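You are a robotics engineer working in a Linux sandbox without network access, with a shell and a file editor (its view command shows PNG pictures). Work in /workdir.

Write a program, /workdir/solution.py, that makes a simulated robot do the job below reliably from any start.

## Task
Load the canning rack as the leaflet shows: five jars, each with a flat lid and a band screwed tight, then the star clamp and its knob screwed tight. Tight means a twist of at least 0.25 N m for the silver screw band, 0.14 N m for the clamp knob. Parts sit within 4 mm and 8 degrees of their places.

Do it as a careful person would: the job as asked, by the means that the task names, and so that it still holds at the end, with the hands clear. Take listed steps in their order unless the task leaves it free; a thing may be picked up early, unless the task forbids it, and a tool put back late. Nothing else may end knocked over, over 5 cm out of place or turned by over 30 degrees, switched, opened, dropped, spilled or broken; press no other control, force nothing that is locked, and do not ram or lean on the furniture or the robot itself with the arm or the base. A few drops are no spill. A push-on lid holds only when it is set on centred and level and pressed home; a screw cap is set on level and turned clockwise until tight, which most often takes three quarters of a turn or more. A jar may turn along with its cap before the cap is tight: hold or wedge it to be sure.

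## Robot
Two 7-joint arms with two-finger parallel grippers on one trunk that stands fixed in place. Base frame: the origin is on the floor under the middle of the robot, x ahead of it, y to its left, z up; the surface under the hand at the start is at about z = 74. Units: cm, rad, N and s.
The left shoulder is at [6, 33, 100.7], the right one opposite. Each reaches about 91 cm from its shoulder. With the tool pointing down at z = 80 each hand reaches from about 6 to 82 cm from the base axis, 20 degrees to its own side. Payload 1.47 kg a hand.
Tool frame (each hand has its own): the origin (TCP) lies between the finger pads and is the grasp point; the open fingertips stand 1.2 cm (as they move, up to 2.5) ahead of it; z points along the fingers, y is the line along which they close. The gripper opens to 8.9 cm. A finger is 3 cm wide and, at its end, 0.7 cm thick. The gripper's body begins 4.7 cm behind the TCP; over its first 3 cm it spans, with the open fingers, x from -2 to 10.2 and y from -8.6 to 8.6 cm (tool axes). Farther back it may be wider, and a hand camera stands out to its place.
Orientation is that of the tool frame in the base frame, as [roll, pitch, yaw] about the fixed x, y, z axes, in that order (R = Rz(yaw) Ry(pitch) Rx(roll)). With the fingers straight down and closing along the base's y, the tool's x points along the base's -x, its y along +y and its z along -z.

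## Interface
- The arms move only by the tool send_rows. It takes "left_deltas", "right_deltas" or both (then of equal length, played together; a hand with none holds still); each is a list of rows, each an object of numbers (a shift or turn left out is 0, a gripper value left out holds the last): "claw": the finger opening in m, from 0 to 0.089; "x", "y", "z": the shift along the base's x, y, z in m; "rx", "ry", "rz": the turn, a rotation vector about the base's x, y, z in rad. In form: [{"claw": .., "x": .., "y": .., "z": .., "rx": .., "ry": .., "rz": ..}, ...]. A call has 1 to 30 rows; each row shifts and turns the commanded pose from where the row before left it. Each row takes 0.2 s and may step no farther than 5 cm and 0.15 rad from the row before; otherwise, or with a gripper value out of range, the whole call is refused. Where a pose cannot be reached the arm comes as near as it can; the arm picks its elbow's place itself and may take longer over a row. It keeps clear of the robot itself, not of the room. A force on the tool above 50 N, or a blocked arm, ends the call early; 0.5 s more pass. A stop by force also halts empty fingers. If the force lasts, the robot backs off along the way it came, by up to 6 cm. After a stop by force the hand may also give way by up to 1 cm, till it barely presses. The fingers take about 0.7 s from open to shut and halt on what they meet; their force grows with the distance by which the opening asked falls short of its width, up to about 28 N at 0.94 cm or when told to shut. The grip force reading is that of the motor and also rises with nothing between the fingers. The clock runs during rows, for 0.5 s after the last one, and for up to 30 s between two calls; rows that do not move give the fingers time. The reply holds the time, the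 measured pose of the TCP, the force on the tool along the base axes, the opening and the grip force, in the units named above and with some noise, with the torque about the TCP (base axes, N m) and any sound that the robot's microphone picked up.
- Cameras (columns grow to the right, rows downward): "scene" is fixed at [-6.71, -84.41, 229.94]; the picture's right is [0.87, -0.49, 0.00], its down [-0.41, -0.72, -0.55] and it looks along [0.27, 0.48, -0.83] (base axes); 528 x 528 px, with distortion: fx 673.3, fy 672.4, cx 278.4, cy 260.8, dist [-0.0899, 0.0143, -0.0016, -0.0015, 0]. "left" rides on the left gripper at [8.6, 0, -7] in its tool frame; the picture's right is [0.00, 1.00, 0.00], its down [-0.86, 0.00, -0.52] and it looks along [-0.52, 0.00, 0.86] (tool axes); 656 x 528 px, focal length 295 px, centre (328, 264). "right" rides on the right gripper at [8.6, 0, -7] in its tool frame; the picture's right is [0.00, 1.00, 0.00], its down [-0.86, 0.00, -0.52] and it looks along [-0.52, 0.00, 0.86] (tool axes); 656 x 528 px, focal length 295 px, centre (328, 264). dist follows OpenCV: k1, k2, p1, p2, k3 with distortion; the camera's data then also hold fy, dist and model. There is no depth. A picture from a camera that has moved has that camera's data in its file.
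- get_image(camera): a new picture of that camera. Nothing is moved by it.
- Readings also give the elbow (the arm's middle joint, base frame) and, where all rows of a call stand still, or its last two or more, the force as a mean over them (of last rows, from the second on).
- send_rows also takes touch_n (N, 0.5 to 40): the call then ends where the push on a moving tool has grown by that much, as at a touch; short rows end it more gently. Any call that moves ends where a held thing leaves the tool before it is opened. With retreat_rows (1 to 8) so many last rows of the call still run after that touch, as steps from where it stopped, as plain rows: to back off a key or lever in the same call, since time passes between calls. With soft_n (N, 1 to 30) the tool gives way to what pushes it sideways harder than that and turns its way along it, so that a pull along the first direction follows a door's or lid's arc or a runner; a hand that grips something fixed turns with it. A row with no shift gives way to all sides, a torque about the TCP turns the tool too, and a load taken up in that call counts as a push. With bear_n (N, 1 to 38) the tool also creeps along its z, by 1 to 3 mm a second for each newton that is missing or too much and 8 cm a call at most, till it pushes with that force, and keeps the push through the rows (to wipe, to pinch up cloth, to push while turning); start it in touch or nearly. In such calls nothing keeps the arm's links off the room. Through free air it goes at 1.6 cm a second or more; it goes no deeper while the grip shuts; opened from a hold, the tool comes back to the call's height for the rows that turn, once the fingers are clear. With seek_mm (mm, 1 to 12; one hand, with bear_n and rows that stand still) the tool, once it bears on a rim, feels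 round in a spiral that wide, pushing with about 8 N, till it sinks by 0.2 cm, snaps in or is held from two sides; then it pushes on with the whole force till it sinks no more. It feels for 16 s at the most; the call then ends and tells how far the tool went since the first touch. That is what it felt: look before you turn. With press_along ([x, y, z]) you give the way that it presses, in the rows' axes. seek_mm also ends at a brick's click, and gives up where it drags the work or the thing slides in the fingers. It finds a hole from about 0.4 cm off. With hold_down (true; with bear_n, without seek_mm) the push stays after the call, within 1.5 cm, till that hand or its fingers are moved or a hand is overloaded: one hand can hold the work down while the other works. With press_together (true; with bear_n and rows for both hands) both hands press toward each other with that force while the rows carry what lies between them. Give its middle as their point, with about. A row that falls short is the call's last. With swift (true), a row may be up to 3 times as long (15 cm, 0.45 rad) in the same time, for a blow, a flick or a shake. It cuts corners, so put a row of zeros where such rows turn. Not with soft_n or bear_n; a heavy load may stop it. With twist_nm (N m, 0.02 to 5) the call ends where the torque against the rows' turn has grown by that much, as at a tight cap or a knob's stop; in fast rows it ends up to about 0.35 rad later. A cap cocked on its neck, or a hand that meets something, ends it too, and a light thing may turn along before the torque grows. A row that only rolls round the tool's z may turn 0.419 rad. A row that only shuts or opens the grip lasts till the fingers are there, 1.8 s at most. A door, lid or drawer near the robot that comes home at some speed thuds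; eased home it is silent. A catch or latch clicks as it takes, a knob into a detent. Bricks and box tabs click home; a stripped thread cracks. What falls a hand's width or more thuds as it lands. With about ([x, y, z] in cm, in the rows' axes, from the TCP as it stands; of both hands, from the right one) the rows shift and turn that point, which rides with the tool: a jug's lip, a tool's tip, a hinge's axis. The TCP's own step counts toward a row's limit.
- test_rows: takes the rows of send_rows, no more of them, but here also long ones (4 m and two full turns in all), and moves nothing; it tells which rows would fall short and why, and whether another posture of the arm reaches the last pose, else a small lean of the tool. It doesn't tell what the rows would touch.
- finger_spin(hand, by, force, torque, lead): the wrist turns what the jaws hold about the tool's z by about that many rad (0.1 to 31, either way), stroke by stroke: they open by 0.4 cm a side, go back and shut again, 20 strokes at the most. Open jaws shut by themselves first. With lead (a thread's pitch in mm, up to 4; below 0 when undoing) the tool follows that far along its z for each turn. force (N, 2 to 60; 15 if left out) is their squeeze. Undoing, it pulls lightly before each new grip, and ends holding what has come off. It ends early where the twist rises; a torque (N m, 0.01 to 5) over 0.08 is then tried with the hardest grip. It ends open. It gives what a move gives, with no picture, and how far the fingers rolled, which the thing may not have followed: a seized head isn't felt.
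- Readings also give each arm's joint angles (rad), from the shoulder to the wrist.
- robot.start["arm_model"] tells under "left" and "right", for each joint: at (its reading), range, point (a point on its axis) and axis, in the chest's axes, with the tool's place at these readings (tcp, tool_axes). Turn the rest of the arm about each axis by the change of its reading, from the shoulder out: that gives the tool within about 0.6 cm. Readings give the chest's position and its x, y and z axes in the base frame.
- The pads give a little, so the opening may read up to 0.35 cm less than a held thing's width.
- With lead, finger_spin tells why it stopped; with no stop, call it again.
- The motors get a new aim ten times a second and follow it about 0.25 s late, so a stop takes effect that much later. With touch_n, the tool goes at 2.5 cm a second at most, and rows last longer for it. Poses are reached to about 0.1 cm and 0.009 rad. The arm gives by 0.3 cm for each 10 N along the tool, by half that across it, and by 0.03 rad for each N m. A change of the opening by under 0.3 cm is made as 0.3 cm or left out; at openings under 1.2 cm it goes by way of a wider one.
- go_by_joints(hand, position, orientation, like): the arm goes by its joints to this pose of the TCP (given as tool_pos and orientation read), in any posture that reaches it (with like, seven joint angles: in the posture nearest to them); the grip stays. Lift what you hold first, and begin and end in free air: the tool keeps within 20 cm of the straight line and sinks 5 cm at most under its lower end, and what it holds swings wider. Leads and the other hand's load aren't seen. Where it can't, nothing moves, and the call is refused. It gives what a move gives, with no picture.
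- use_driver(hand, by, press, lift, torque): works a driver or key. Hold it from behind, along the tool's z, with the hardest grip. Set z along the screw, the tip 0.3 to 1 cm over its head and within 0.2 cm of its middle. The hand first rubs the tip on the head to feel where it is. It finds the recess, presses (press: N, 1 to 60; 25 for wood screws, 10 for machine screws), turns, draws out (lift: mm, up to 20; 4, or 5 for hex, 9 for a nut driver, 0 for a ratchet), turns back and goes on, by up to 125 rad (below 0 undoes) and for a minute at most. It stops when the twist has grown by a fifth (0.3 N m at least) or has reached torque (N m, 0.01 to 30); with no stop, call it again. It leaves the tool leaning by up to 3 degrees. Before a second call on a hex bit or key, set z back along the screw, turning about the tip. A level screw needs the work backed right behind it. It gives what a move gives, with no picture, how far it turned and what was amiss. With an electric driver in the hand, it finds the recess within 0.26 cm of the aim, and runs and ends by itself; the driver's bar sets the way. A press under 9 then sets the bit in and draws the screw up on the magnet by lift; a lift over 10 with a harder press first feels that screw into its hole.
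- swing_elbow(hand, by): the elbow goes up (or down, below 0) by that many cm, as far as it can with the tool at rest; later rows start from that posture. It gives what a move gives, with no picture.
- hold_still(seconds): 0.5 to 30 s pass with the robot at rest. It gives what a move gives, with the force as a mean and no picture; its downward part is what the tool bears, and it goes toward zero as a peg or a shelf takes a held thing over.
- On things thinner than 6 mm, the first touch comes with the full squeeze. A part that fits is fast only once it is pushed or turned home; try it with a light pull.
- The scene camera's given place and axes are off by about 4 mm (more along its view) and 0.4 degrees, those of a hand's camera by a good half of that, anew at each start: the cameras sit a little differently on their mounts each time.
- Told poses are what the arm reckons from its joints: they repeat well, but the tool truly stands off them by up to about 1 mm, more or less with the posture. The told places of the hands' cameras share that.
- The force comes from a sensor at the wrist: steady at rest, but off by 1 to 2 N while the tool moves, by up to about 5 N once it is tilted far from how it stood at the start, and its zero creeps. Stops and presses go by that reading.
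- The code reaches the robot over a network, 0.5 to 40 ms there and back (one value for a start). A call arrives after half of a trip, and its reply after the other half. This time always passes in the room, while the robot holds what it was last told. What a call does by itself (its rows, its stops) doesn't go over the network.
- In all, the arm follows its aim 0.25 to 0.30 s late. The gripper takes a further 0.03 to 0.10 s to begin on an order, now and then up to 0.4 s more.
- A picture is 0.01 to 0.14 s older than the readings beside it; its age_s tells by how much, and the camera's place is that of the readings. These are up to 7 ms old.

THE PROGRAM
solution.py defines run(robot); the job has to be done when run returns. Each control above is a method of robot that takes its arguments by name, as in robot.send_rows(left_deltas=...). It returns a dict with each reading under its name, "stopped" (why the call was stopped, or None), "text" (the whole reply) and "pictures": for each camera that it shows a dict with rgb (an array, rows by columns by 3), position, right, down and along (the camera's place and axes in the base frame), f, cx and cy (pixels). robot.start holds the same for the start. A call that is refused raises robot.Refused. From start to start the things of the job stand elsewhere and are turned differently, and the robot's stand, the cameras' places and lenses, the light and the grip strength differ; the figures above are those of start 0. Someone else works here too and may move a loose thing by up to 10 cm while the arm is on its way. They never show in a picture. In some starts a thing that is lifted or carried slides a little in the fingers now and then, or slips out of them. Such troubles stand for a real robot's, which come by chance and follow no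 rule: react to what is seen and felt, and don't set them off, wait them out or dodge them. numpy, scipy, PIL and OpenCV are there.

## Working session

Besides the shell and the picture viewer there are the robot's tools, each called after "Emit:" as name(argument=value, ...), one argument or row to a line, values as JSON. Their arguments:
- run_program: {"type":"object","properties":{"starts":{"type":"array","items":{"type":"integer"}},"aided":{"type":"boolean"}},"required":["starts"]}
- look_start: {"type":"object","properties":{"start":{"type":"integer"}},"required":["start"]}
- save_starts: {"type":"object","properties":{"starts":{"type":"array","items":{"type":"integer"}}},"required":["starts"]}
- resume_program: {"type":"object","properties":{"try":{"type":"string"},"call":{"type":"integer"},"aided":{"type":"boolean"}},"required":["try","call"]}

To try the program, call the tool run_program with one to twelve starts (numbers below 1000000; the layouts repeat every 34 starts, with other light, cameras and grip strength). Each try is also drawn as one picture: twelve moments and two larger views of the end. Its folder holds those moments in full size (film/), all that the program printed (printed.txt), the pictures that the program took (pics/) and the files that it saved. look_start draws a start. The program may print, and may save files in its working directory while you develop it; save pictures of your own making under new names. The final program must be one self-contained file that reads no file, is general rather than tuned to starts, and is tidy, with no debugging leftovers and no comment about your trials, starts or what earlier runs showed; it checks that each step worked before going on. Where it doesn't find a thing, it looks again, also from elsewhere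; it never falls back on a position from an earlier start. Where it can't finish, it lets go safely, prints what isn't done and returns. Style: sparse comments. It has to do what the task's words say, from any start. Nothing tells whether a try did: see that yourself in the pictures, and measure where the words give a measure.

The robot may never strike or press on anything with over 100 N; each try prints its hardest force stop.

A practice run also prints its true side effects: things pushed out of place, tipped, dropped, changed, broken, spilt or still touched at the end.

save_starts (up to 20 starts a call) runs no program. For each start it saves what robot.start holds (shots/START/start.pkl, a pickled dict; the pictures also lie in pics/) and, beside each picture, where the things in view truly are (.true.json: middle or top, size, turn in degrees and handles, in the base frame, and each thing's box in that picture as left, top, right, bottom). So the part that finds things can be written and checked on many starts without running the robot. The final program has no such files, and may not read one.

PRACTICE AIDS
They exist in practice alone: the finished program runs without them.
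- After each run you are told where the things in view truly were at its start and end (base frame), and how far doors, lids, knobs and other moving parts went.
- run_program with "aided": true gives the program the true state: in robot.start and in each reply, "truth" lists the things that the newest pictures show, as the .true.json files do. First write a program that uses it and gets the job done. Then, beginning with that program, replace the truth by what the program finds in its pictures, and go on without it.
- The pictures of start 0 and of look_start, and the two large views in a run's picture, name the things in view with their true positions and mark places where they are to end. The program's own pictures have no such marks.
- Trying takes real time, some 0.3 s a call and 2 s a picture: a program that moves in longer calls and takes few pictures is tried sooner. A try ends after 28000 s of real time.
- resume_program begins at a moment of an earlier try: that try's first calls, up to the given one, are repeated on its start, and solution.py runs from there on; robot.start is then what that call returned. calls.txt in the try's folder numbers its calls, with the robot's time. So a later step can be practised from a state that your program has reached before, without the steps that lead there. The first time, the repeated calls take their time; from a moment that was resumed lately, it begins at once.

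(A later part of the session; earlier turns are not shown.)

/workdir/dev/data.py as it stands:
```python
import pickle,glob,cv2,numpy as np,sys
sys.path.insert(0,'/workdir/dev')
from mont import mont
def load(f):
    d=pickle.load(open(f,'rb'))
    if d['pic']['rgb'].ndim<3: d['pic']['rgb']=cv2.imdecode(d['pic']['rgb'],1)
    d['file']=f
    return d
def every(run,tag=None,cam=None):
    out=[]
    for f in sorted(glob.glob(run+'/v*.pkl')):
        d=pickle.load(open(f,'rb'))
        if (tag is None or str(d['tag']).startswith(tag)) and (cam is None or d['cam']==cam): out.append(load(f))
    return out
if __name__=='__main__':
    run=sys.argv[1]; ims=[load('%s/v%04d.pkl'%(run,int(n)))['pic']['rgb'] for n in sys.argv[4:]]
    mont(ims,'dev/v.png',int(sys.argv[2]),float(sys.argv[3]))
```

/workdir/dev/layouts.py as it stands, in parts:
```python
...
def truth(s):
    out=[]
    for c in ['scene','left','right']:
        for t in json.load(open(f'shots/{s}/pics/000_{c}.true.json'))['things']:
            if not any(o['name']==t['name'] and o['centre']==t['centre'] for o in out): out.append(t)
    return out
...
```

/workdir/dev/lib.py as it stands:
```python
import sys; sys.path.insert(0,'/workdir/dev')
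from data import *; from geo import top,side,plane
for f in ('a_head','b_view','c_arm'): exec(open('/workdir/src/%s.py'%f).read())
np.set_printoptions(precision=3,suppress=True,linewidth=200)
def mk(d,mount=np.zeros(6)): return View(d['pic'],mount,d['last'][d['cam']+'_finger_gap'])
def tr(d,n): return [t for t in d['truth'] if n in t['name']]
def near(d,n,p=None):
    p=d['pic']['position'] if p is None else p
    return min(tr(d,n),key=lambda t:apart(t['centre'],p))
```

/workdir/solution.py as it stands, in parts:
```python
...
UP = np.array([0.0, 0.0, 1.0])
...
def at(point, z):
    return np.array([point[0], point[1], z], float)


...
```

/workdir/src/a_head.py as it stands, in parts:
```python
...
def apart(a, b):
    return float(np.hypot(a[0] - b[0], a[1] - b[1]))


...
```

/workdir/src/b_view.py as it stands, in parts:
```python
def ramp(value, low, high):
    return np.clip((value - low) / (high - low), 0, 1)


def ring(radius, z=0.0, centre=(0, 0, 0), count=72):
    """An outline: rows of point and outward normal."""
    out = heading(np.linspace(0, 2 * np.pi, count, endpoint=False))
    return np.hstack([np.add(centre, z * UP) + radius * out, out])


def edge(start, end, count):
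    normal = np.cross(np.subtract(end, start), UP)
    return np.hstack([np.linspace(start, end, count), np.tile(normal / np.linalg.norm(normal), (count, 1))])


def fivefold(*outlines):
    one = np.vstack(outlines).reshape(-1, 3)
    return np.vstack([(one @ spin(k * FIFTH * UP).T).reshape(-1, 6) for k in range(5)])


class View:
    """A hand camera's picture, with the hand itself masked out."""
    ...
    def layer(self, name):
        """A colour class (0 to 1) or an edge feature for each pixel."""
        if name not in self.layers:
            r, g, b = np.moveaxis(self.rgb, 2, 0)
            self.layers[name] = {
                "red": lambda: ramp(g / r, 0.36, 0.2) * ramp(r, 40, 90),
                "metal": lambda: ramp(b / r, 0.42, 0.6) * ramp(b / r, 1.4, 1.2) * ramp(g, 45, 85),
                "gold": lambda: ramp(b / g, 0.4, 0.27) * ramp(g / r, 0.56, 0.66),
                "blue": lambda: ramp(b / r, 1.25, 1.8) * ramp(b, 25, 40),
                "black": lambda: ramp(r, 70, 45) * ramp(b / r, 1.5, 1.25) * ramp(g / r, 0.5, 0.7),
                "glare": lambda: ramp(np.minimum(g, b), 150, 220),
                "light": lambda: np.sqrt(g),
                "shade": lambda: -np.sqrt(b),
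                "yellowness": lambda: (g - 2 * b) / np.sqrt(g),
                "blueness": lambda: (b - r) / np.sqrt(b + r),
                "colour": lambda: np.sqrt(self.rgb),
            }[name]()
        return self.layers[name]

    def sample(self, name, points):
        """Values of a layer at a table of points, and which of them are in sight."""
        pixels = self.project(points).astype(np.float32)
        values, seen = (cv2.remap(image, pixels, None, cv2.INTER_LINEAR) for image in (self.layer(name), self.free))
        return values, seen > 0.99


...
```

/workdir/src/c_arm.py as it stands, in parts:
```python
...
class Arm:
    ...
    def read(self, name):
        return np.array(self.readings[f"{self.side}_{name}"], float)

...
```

View /workdir/dev/v.png

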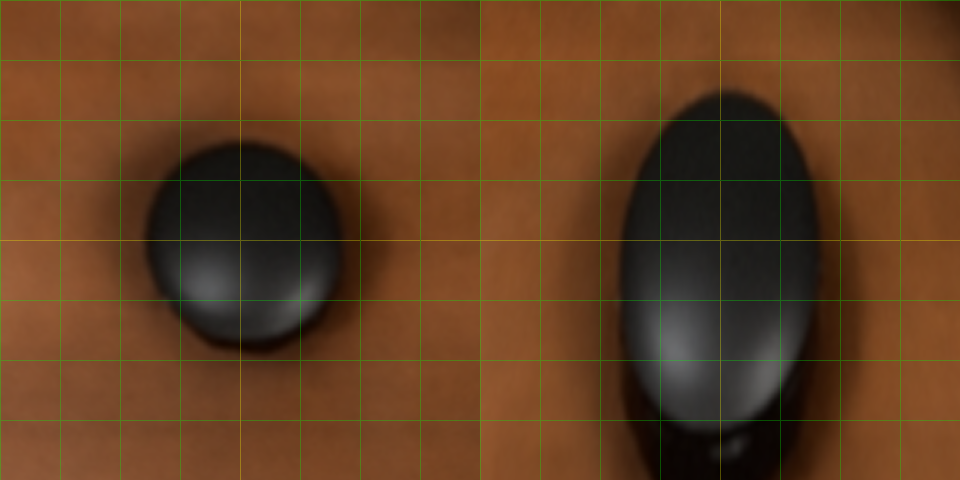

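```bash
cd /workdir && cat > src/b2_find.py <<'E'


@dataclass(eq=False)
class Kind:
    """A part's shape and look; heights count from its underside."""
    name: str
    radius: float
    height: float
    colour: str
    patch: tuple
    layer: str
    outline: np.ndarray


ARM_SIDES = edge((2.2, -0.6, 0.3), (6.4, -0.6, 0.3), 10), edge((6.4, 0.6, 0.3), (2.2, 0.6, 0.3), 10)
HOLES = fivefold(ring(3.06, 2.65, (7.5, 0, 0), 36))
RACK = Kind("rack", 11.0, 3.1, "metal", (3.1, 0, 10.5, 12.0), "colour", ring(11.0, 3.1, count=150))
JAR = Kind("jar", 2.9, 7.2, "red", (6.3, 0, 1.8, 3.2), "shade", ring(2.25, 7.0))
LID = Kind("lid", 2.4, 0.5, "gold", (0.5, 0, 2.1, 2.7), "colour", ring(2.41, 0.45))
BAND = Kind("band", 2.8, 1.5, "metal", (1.5, 2.05, 2.6, 3.1), "shade", ring(1.99, 1.5))
STAR = Kind("star", 7.0, 1.6, "blue", (1.0, 0.8, 1.8, 7.5), "blueness", fivefold(*ARM_SIDES))
KNOB = Kind("knob", 1.7, 2.6, "black", (1.8, 0, 1.3, 2.2), "warmth", ring(1.65, 1.8))
CELL = 0.25


def floor_plan(views, layer, centre, half):
    """A layer seen from above at the centre's height, merged over views."""
    steps = np.arange(-half, half + CELL, CELL)
    grid = centre + np.stack(np.meshgrid(steps, steps, [0], indexing="ij"), -1)[:, :, 0]
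    total, weight = 0.0, 0.0
    for view in views:
        values, seen = view.sample(layer, grid)
        steepness = (view.eye[2] - centre[2]) / np.linalg.norm(grid - view.eye, axis=2)
        trust = seen * np.maximum(steepness - 0.5, 0) ** 2
        if layer in ("red", "gold"):
            trust *= 1.001 - view.sample("glare", grid)[0]
        total, weight = total + trust * values, weight + trust
    return grid, total / (weight + 1e-9), weight > 0


def ring_mean(image, seen, inner, outer):
    count = int(outer / CELL)
    radii = np.hypot(*np.mgrid[-count:count + 1, -count:count + 1]) * CELL
    kernel = ((radii >= inner) & (radii <= outer)).astype(float)
    total, share = (cv2.filter2D(a, -1, kernel / kernel.sum(), borderType=cv2.BORDER_CONSTANT) for a in (image * seen, seen * 1.0))
    return np.where(share > 0.45, total / np.maximum(share, 0.1), np.nan)


def spot(views, kind, centre, half):
    """Likely places of such parts standing at the centre's height, best first."""
    height, inner, outer, beyond = kind.patch
    grid, image, seen = floor_plan(views, kind.colour, centre + height * UP, half + beyond)
    score = ring_mean(image, seen, inner, outer) - ring_mean(image, seen, beyond, beyond + 0.7)
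    if kind is BAND:
        score -= ring_mean(image, seen, 0, 1.5)
    if kind is KNOB:
        score -= ring_mean(floor_plan(views, "metal", centre + height * UP, half + beyond)[1], seen, 1.9, 2.9)
    score = np.nan_to_num(score)
    found = []
    while score.max() > 0.3 and len(found) < 12:
        best = np.unravel_index(score.argmax(), score.shape)
        away = grid - grid[best]
        distance = np.linalg.norm(away, axis=2)
        top = np.maximum(score - 0.85 * score[best], 0) * (distance < 1.2)
        arms = (image * np.exp(5j * np.arctan2(away[..., 1], away[..., 0])))[(distance > 3) & (distance < 6)]
        pos = at(np.average(grid.reshape(-1, 3), 0, top.ravel()), centre[2])
        found.append((pos, np.angle(arms.sum()) / 5 if kind is STAR else 0.0, score[best]))
        score[distance < 1.8 * kind.radius] = 0
    return found
E
python - <<'E'
s=open('/workdir/src/b_view.py').read()
s=s.replace('''ramp(r, 70, 45) * ramp(b / r, 1.5, 1.25) * ramp(g / r, 0.5, 0.7)''','''ramp(r, 130, 90) * ramp(b / r, 1.5, 1.25) * ramp(b / r, 0.45, 0.65)''')
s=s.replace('''                "light": lambda: np.sqrt(g),\n''','').replace('''"yellowness": lambda: (g - 2 * b) / np.sqrt(g),''','''"warmth": lambda: (b - r) / np.sqrt(b + r),''')
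open('/workdir/src/b_view.py','w').write(s)
E
sed -i "s/('a_head','b_view','c_arm')/('a_head','b_view','b2_find','c_arm')/" dev/lib.py
cat > dev/t.py <<'E'
from lib import *
from layouts import truth
import time
KS=((RACK,74),(JAR,74),(LID,75.8),(BAND,74),(STAR,76.2),(KNOB,74))
def test(V,T,name,verbose=True):
    out=[]
    for k,z in KS:
        f=spot(V,k,np.array([58,12,z]),62)
        t=[x['centre'] for x in T if k.name in x['name']]
        out.append(k.name+' '+' '.join('%.2f%s'%(s,'(%.1f)'%min(apart(p,q) for q in t) if t and min(apart(p,q) for q in t)<2 else '@%d,%d'%tuple(p[:2])) for p,y,s in f))
    print(name,' | '.join(out))
if __name__=='__main__':
  for run in (3,42):
    D=every('runs/018_start%d'%run,'survey'); t=time.time()
    test([mk(d) for d in D],truth(run),run); print(time.time()-t)
  for s in range(0,54,3):
    st=pickle.load(open(f'shots/{s}/start.pkl','rb'))
    test([View(st['pictures'][c],np.zeros(6),8.9) for c in('left','right')],truth(s),s)
E
python dev/t.py
```

```text
3 rack 0.87(0.5) 0.55@53,82 0.53@6,36 0.50@4,-31 | jar 0.97(0.1) 0.94(0.1) 0.93(0.1) 0.93(0.1) 0.82(0.3) | lid 0.92(0.3) 0.91(0.1) 0.89(0.3) 0.88(0.2) 0.86(0.2) | band 0.96@76,-39 0.93(0.2) 0.92(0.2) 0.91(0.1) 0.82(0.3) | star 0.89(0.5) | knob 0.84@79,14 0.63@28,-6 0.55@19,44 0.42@27,39 0.38@32,-22 0.36@32,4 0.35@19,38 0.35@24,36 0.34@29,9 0.34@32,16 0.32@19,41 0.31@19,-21
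3.540135622024536
42 rack 0.86(0.3) 0.61@4,-30 0.60@6,35 0.40@89,-5 0.36@54,82 | jar 0.93(0.1) 0.92(0.2) 0.91(0.1) 0.85(0.2) 0.62(0.5) | lid 0.93(0.5) 0.90(0.2) 0.90(0.3) 0.90(0.4) 0.88(0.4) | band 0.93(0.2) 0.93@50,-22 0.90(0.3) 0.89(0.3) 0.88(0.2) | star 0.88(0.3) | knob 0.87@63,52 0.85@28,-6 0.57@19,45 0.41@27,39 0.40@24,36 0.38@31,3 0.36@27,-22 0.35@31,-22 0.35@27,35 0.34@19,-28 0.34@19,38 0.34@31,16
3.185359239578247
0 rack 0.93(0.8) 0.49@77,18 0.41@99,-35 0.38@75,-11 | jar 1.00(0.3) 0.94(0.1) 0.93(0.2) 0.93(0.2) 0.54@45,51 0.42@41,39 | lid 1.00(0.6) 1.00(0.9) 0.98(0.5) 0.98(0.9) 0.97(0.8) | band 0.93(0.5) 0.91(0.6) 0.83(0.3) 0.82@41,-11 0.74(0.3) | star 0.79@69,35 | knob 0.85@27,16 0.61@24,-19 0.60@25,-8 0.43@33,27 0.39@27,-16 0.38@27,-11
3 rack 0.85(0.3) 0.57@93,6 | jar 0.97(0.3) 0.95(0.5) 0.94(0.9) 0.91(0.5) 0.79(0.7) 0.54@50,49 0.41@49,34 | lid 0.97(0.4) 0.97(0.4) 0.95(0.5) 0.95(0.4) 0.93(0.6) | band 0.93(0.2) 0.83(0.1) 0.82@75,-40 0.80(0.2) 0.75(0.0) 0.50@56,60 | star  | knob 0.61@25,-22 0.60@79,14 0.58@29,12 0.54@27,-14 0.47@29,6 0.41@25,-11 0.39@27,-20
6 rack 0.90(0.5) 0.49@82,27 0.37@82,-2 | jar 0.95(0.5) 0.91(0.8) 0.58@48,34 0.57@44,43 | lid 0.98(0.1) 0.98(0.1) 0.98(0.2) 0.97(0.2) 0.96(0.1) | band 0.92(0.3) 0.92(0.1) 0.92(0.1) 0.90(0.3) 0.86@79,-21 | star 0.95(1.2) | knob 0.95@68,31 0.65@28,-7 0.61@28,-15 0.58@61,-49 0.34@28,-11 0.33@30,11 0.32@65,-49
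9 rack 0.88(0.8) 0.57@92,11 | jar 0.88(0.4) 0.70(0.4) 0.68(0.3) 0.65@55,61 0.60@48,42 0.50@45,33 0.47@54,32 0.40@50,51 | lid 1.00(0.4) 0.99(0.4) 0.95(0.4) 0.95(0.4) 0.84(0.3) | band 0.82(0.3) 0.78@59,-12 0.78(0.2) 0.77(0.2) 0.77(0.1) | star 0.40@68,56 | knob 0.65@67,-43 0.57@21,15 0.52@28,-14 0.48@24,11 0.46@21,2 0.46@24,5 0.43@28,-9 0.31@64,-45
12 rack 0.90(0.9) 0.51@83,0 0.49@81,19 | jar 0.96(0.1) 0.94(0.2) 0.90(0.1) 0.56@46,40 0.34@39,31 | lid 0.95(0.3) 0.95(0.3) 0.93(0.4) 0.93(0.4) 0.89(0.3) | band 0.96@50,-32 0.88(0.3) 0.81(0.1) 0.79(0.3) 0.72(0.2) 0.35@40,41 | star 0.89(1.2) | knob 0.93@40,16 0.42@23,-18 0.38@23,-22 0.34@23,-10
15 rack 0.91(0.4) 0.34@84,-3 0.31@84,27 | jar 1.00(0.3) 0.94(0.7) 0.94(0.5) 0.92(0.2) 0.53@43,45 0.35@43,30 | lid 0.96(0.3) 0.93(0.4) 0.90(0.3) 0.89(0.3) 0.87(0.2) | band 0.91(0.3) 0.86@57,-46 0.83(0.3) 0.77(0.3) 0.72(0.2) | star 0.94(0.3) | knob 0.92@71,0 0.64@30,9 0.62@26,-23 0.47@26,-14 0.45@30,3 0.32@28,-21 0.31@28,-16
18 rack 0.94(0.4) 0.52@85,0 0.43@84,20 | jar 1.00(0.2) 0.94(0.6) 0.89(1.4) 0.44@48,42 | lid 0.98(0.2) 0.98(0.1) 0.97(0.1) 0.96(0.1) | band 0.95(0.1) 0.92@57,-31 0.89(0.1) 0.88(0.2) 0.85(0.3) 0.41@53,53 | star 0.43@61,36 | knob 0.98@70,15 0.71@29,11 0.71@29,6 0.47@33,-17 0.42@62,-50 0.33@66,-50
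21 rack 0.87(0.3) 0.44@81,8 0.34@79,28 | jar 0.96(0.8) 0.89(0.4) 0.42@34,39 0.41@42,34 0.33(1.3) | lid 0.95(0.6) 0.94(0.3) 0.94(0.3) 0.93(0.4) 0.91(0.4) | band 1.00(0.0) 0.98(0.3) 0.96(0.1) 0.91(0.3) 0.88@34,-13 0.41@47,52 0.30@33,35 | star 0.88(0.3) | knob 0.50@24,-16 0.46@54,57 0.42@24,-13 0.39@96,-8
24 rack 0.82(0.1) 0.64@89,22 0.57@88,-2 | jar 0.97(0.6) 0.94(0.8) 0.82(1.3) 0.46@43,59 0.44@64,61 0.42@52,40 0.35@44,42 | lid 0.99(0.3) 0.98(0.2) 0.93(0.3) 0.93(0.4) 0.87(0.3) | band 0.92(0.3) 0.88@55,-16 0.84(0.2) 0.84(0.1) 0.78(0.1) 0.36@60,46 | star  | knob 0.99@71,36 0.64@26,-16 0.58@25,10 0.44@27,17 0.40@28,-9 0.36@25,20 0.35@62,-45
27 rack 0.88(0.5) 0.47@86,-5 0.38@84,24 | jar 0.97(0.5) 0.94(0.5) 0.89(0.6) 0.88(0.5) 0.59@44,47 0.45@46,26 0.38@39,29 0.34@49,17 | lid 0.98(0.2) 0.97(0.1) 0.96(0.2) 0.96(0.1) 0.93(0.1) | band 0.93(0.1) 0.88(0.1) 0.87(0.3) 0.83@45,-29 0.82(0.0) | star 0.60@64,38 | knob 0.90@73,0 0.51@22,10 0.48@22,-1 0.31@26,1
30 rack 0.90(0.2) 0.52@88,24 | jar 1.00(0.3) 0.98(0.9) 0.84(0.6) 0.44@57,65 | lid 1.00(0.2) 0.98(0.3) 0.98(0.2) 0.97(0.1) 0.94(0.3) | band 0.99(0.4) 0.94(0.3) 0.83(0.1) 0.82@62,-21 0.81(0.2) | star 0.43@64,50 | knob 0.99@75,28 0.77@30,-8 0.77@30,-4 0.56@63,-40 0.41@34,23 0.38@63,-50 0.32@63,-46 0.32@63,-43 0.31@66,-40
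33 rack 0.90(0.1) 0.61@91,17 | jar 0.97(0.6) 0.95(0.9) 0.89(1.0) 0.81(0.8) 0.60@53,33 0.49@45,32 0.43@49,49 | lid 0.99(0.6) 0.97(0.4) 0.96(0.7) 0.92(0.5) | band 0.96@46,-35 0.89(0.4) 0.88(0.4) 0.77(0.3) 0.77(0.4) | star 0.71@69,42 | knob 0.93@77,16 0.79@30,-29 0.74@30,-23 0.68@30,4 0.63@30,10 0.35@106,-23
36 rack 0.93(0.2) 0.64@78,0 0.56@82,24 0.45@106,42 | jar 0.94(0.1) 0.94(0.3) 0.94(0.3) 0.40@55,61 | lid 1.00(0.4) 0.98(0.4) 0.97(0.4) 0.96(0.4) 0.95(0.2) | band 0.96(0.4) 0.96(0.4) 0.95(0.4) 0.81@49,3 0.79(0.3) | star 0.94(0.6) | knob 0.88@40,11 0.62@30,-6 0.51@30,-10 0.37@60,-44 0.32@65,-44
39 rack 0.90(0.7) 0.44@99,-33 0.40@79,-10 0.37@76,17 | jar 0.60(0.6) | lid 0.97(0.2) 0.96(0.3) 0.94(0.1) 0.93(0.4) 0.90(0.2) | band 1.00(0.4) 0.97(0.5) 0.80(0.3) | star 0.90(1.0) 0.34@81,18 | knob 0.91@55,28 0.31@38,-11
42 rack 0.83(1.0) 0.62@94,18 0.55@90,-7 | jar 0.94(0.2) 0.90(0.2) 0.84(0.5) 0.70(0.5) 0.62@48,41 0.52@54,28 0.43@56,38 | lid 1.00(0.9) 0.99(0.7) 0.95(1.0) 0.95(0.8) 0.94(0.7) | band 0.89(0.6) 0.89@49,-23 0.88(0.5) 0.85(0.5) 0.83(0.5) | star  | knob 0.86@62,51 0.47@23,0 0.45@25,9 0.44@22,12 0.35@25,2 0.34@27,-16
45 rack 0.81(1.0) 0.52@82,5 | jar 0.96(0.1) 0.93(0.6) 0.87(1.2) 0.42@45,48 0.38@44,38 | lid 0.98(0.1) 0.98(0.1) 0.97(0.2) 0.97(0.3) 0.96(0.4) | band 0.89(0.3) 0.84@41,-12 0.80(0.2) 0.77(0.1) 0.76(0.0) | star 0.48@65,51 | knob 0.79@65,62 0.72@29,-12 0.70@28,15 0.69@28,10 0.45@30,-9 0.42@66,64 0.38@58,-44
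48 rack 0.90(1.1) 0.54@87,22 0.53@85,0 | jar 0.94(0.2) 0.93(0.2) 0.87(0.1) 0.77(0.3) 0.59@45,40 0.51@41,52 0.49@36,39 0.44@47,29 | lid 0.99(0.3) 0.98(0.3) 0.95(0.3) 0.94(0.4) 0.94(0.4) | band 0.93@47,-23 0.93(0.1) 0.91(0.0) 0.87(0.1) 0.81(0.2) | star  | knob 0.91@42,16 0.48@21,1 0.45@21,14 0.33@21,11
51 rack 0.86(0.7) 0.47@88,23 0.40@91,3 | jar 0.99(0.3) 0.95(0.9) 0.94(0.7) 0.86(0.9) 0.68@47,48 0.61@46,37 0.46@53,38 | lid 0.98(1.1) 0.97(1.1) 0.93(1.4) 0.93(1.3) 0.93(1.3) | band 0.92(0.6) 0.91(0.6) 0.90(0.7) 0.85@56,-22 0.85(0.6) | star 0.84(1.4) | knob 0.71@52,31 0.67@23,-21 0.55@23,-10 0.34@23,-17
```

```bash
cd /workdir && grep -h "" runs/016_start0/solution.py | tail -45; cat runs/016_start0/printed.txt | tail -40 | cut -c1-200
```

```text
        if np.hypot(o['centre'][0]-p[0],o['centre'][1]-p[1])<r: print('   ',o['name'],o['centre'],o['yaw'],o['tilt'],o['foot_top_z'])
def turn(b,h,a):
    b.send(h,b.rows((0,0,0),(0,0,a),astep=0.4))
def tr(b,p,r=3):
    return ' '.join('%s:%s/%d/%d'%(o['name'].split()[-1],o['centre'],o['yaw'],o['tilt']) for o in b.last.get('truth',[]) if np.hypot(o['centre'][0]-p[0],o['centre'][1]-p[1])<r)
def yaws(b,p,r=3):
    return [int(o['yaw']) for o in b.last.get('truth',[]) if np.hypot(o['centre'][0]-p[0],o['centre'][1]-p[1])<r]
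def mini(b,h,tag=''):
    l=b.last
    print(tag,'z',l[h+'_tool_pos'][2],'yaw',l[h+'_orientation'][2],'F',l[h+'_contact_force'],'Tz',l[h+'_wrist_torque'][2],'g',l[h+'_finger_gap'],(l['stopped'] or '')[:70])
def fk(model,q,chest=(0,0,100.7)):
    R=np.eye(3); t=np.zeros(3); P=[];A=[]
    for p,a,q0,qi in zip(model['point'],model['axis'],model['at'],q):
        p=R@np.array(p)+t; a=R@np.array(a); a/=np.linalg.norm(a); P.append(p);A.append(a)
        S=Rot.from_rotvec(a*(qi-q0)).as_matrix(); R=S@R; t=S@(t-p)+p
    tcp=R@np.array(model['tcp'])+t
    J=np.array([[*np.cross(a,(tcp-p)/100),*a] for p,a in zip(P,A)]).T
    return tcp+chest,R@np.array(model['tool_axes']).T,J
def give(b,h):
    _,R,J=fk(b.r.start['arm_model'][h],b.last[h+'_joint angles'])
    C=J@np.diag(1/np.array([1500,1500,1000,1000,1000,800,800.]))@J.T
    C[:3,:3]+=R@np.diag([1.5e-4,1.5e-4,3e-4])@R.T
    C[3:,3:]+=np.eye(3)*0.03
    return C
def push(b,h,F,n=3,tol=0.8,gain=1.0):
    for i in range(n):
        e=np.array(F)-np.array(b.last[h+'_contact_force'])
        if np.abs(e).max()<tol: break
        d=-give(b,h)[:3,:3]@e*gain
        b.send(h,[dict(zip('xyz',map(float,d/2)))]*2+[{}]*2)
def run(robot):
    b=Bot(robot); R='right'; H=np.array([46.45,12.6])
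    for P,lat in [(13,(0,0)),(15,(0,0)),(12,(0,7)),(12,(0,-7)),(12,(6,0)),(12,(-6,0)),(8,(0,10))]:
        b.grip(R,6.3); b.send(R,[{}]*2)
        for o in b.last['truth']:
            if 'band' in o['name'] and o['centre'][2]>80: H=np.array(o['centre'][:2]); y=1.17+np.radians(o['yaw']-170)
        y=(y-0.8)%(np.pi/7)+0.8
        b.go(R,[*H,83.6],tool(y)); b.send(R,[{}]*2); b.go(R,[*H,83.6],tool(y)); b.grip(R,0)
        print(P,lat); 
        push(b,R,[0,0,P*.8],n=1)
        for i in range(4):
            push(b,R,-(b.rot(R)[:,1]*lat[1]+b.rot(R)[:,0]*lat[0])+[0,0,P],n=3 if i==0 else 1)
            if i==0: mini(b,R,yaws(b,H))
            b.send(R,[{'rz':-0.06}]*2); mini(b,R,yaws(b,H))
        push(b,R,[0,0,0],n=2)
[-162, -62, 164] z 83.49 yaw 1.056 F [0.6, -0.3, 11.5] Tz 0.17 g 5.43 
[-168, -69, 158] z 83.41 yaw 0.936 F [-0.1, 0.0, 12.1] Tz 0.2 g 5.43 
[-174, -75, 151] z 83.37 yaw 0.818 F [-0.8, -1.4, 13.7] Tz 0.18 g 5.43 
[179, -82, 144] z 83.34 yaw 0.695 F [1.3, -0.3, 12.0] Tz 0.2 g 5.43 
15 (0, 0)
[178, -82, 144] z 83.52 yaw 1.169 F [0.7, 0.2, 14.2] Tz 0.01 g 5.43 
[173, -87, 138] z 83.37 yaw 1.054 F [-0.4, -2.0, 14.0] Tz 0.22 g 5.43 
[167, -93, 132] z 83.33 yaw 0.943 F [2.6, 1.5, 13.2] Tz 0.31 g 5.43 
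[161, -100, 126] z 83.26 yaw 0.82 F [0.4, 0.7, 13.9] Tz 0.2 g 5.43 
[154, -107, 119] z 83.21 yaw 0.696 F [2.1, 1.5, 14.0] Tz 0.26 g 5.43 
12 (0, 7)
[153, -107, 118] z 83.67 yaw 1.164 F [-6.6, 2.5, 12.4] Tz -0.09 g 5.49 
[149, -112, 113] z 83.56 yaw 1.062 F [-4.4, 4.4, 10.0] Tz 0.29 g 5.53 
[143, -117, 108] z 83.5 yaw 0.939 F [-5.5, 3.7, 10.6] Tz 0.31 g 5.53 
[140, -121, 103] z 83.36 yaw 0.82 F [-5.3, 4.3, 10.1] Tz 0.33 g 5.53 
[134, -127, 98] z 83.23 yaw 0.7 F [-5.2, 4.0, 10.4] Tz 0.31 g 5.53 
12 (0, -7)
[133, -128, 97] z 83.65 yaw 1.236 F [6.0, -3.0, 12.8] Tz 0.01 g 5.43 
[128, -133, 91] z 83.57 yaw 1.124 F [4.9, -2.9, 11.4] Tz 0.24 g 5.43 
[123, -139, 86] z 83.45 yaw 1.009 F [7.7, -2.3, 10.2] Tz 0.32 g 5.49 
[116, -145, 80] z 83.36 yaw 0.885 F [6.1, -3.3, 10.4] Tz 0.35 g 5.49 
[110, -151, 73] z 83.29 yaw 0.766 F [6.9, -2.6, 9.9] Tz 0.39 g 5.49 
12 (6, 0)
[108, -153, 72] z 83.57 yaw 0.805 F [-3.9, -4.1, 12.3] Tz 0.0 g 5.43 
[103, -158, 66] z 83.48 yaw 0.696 F [-2.3, -1.5, 9.9] Tz 0.21 g 5.43 
[97, -164, 60] z 83.38 yaw 0.574 F [-3.1, -1.9, 9.8] Tz 0.22 g 5.43 
[92, -170, 55] z 83.32 yaw 0.457 F [-2.7, -1.8, 10.7] Tz 0.25 g 5.49 
[86, -175, 49] z 83.22 yaw 0.34 F [-4.6, -2.9, 10.6] Tz 0.27 g 5.49 
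12 (-6, 0)
[85, -176, 48] z 83.58 yaw 0.836 F [2.0, 2.8, 13.1] Tz 0.01 g 5.4 
[80, 179, 43] z 83.51 yaw 0.728 F [3.4, 1.6, 11.8] Tz 0.3 g 5.43 
[75, 173, 37] z 83.37 yaw 0.611 F [4.8, 3.3, 10.5] Tz 0.34 g 5.43 
[69, 167, 31] z 83.21 yaw 0.489 F [3.5, 2.7, 10.7] Tz 0.27 g 5.49 
[62, 161, 25] z 83.08 yaw 0.363 F [3.8, 2.6, 10.5] Tz 0.27 g 5.49 
8 (0, 10)
[62, 160, 24] z 83.61 yaw 0.874 F [-7.0, 6.9, 8.0] Tz -0.1 g 5.43 
[56, 155, 19] z 83.59 yaw 0.772 F [-5.1, 6.5, 7.3] Tz 0.33 g 5.43 
[50, 148, 12] z 83.58 yaw 0.649 F [-6.6, 7.2, 7.3] Tz 0.24 g 5.43 
[43, 142, 6] z 83.58 yaw 0.531 F [-5.6, 7.7, 8.6] Tz 0.33 g 5.49 
[37, 135, -1] z 83.59 yaw 0.415 F [-5.9, 7.5, 7.9] Tz 0.36 g 5.49 
```

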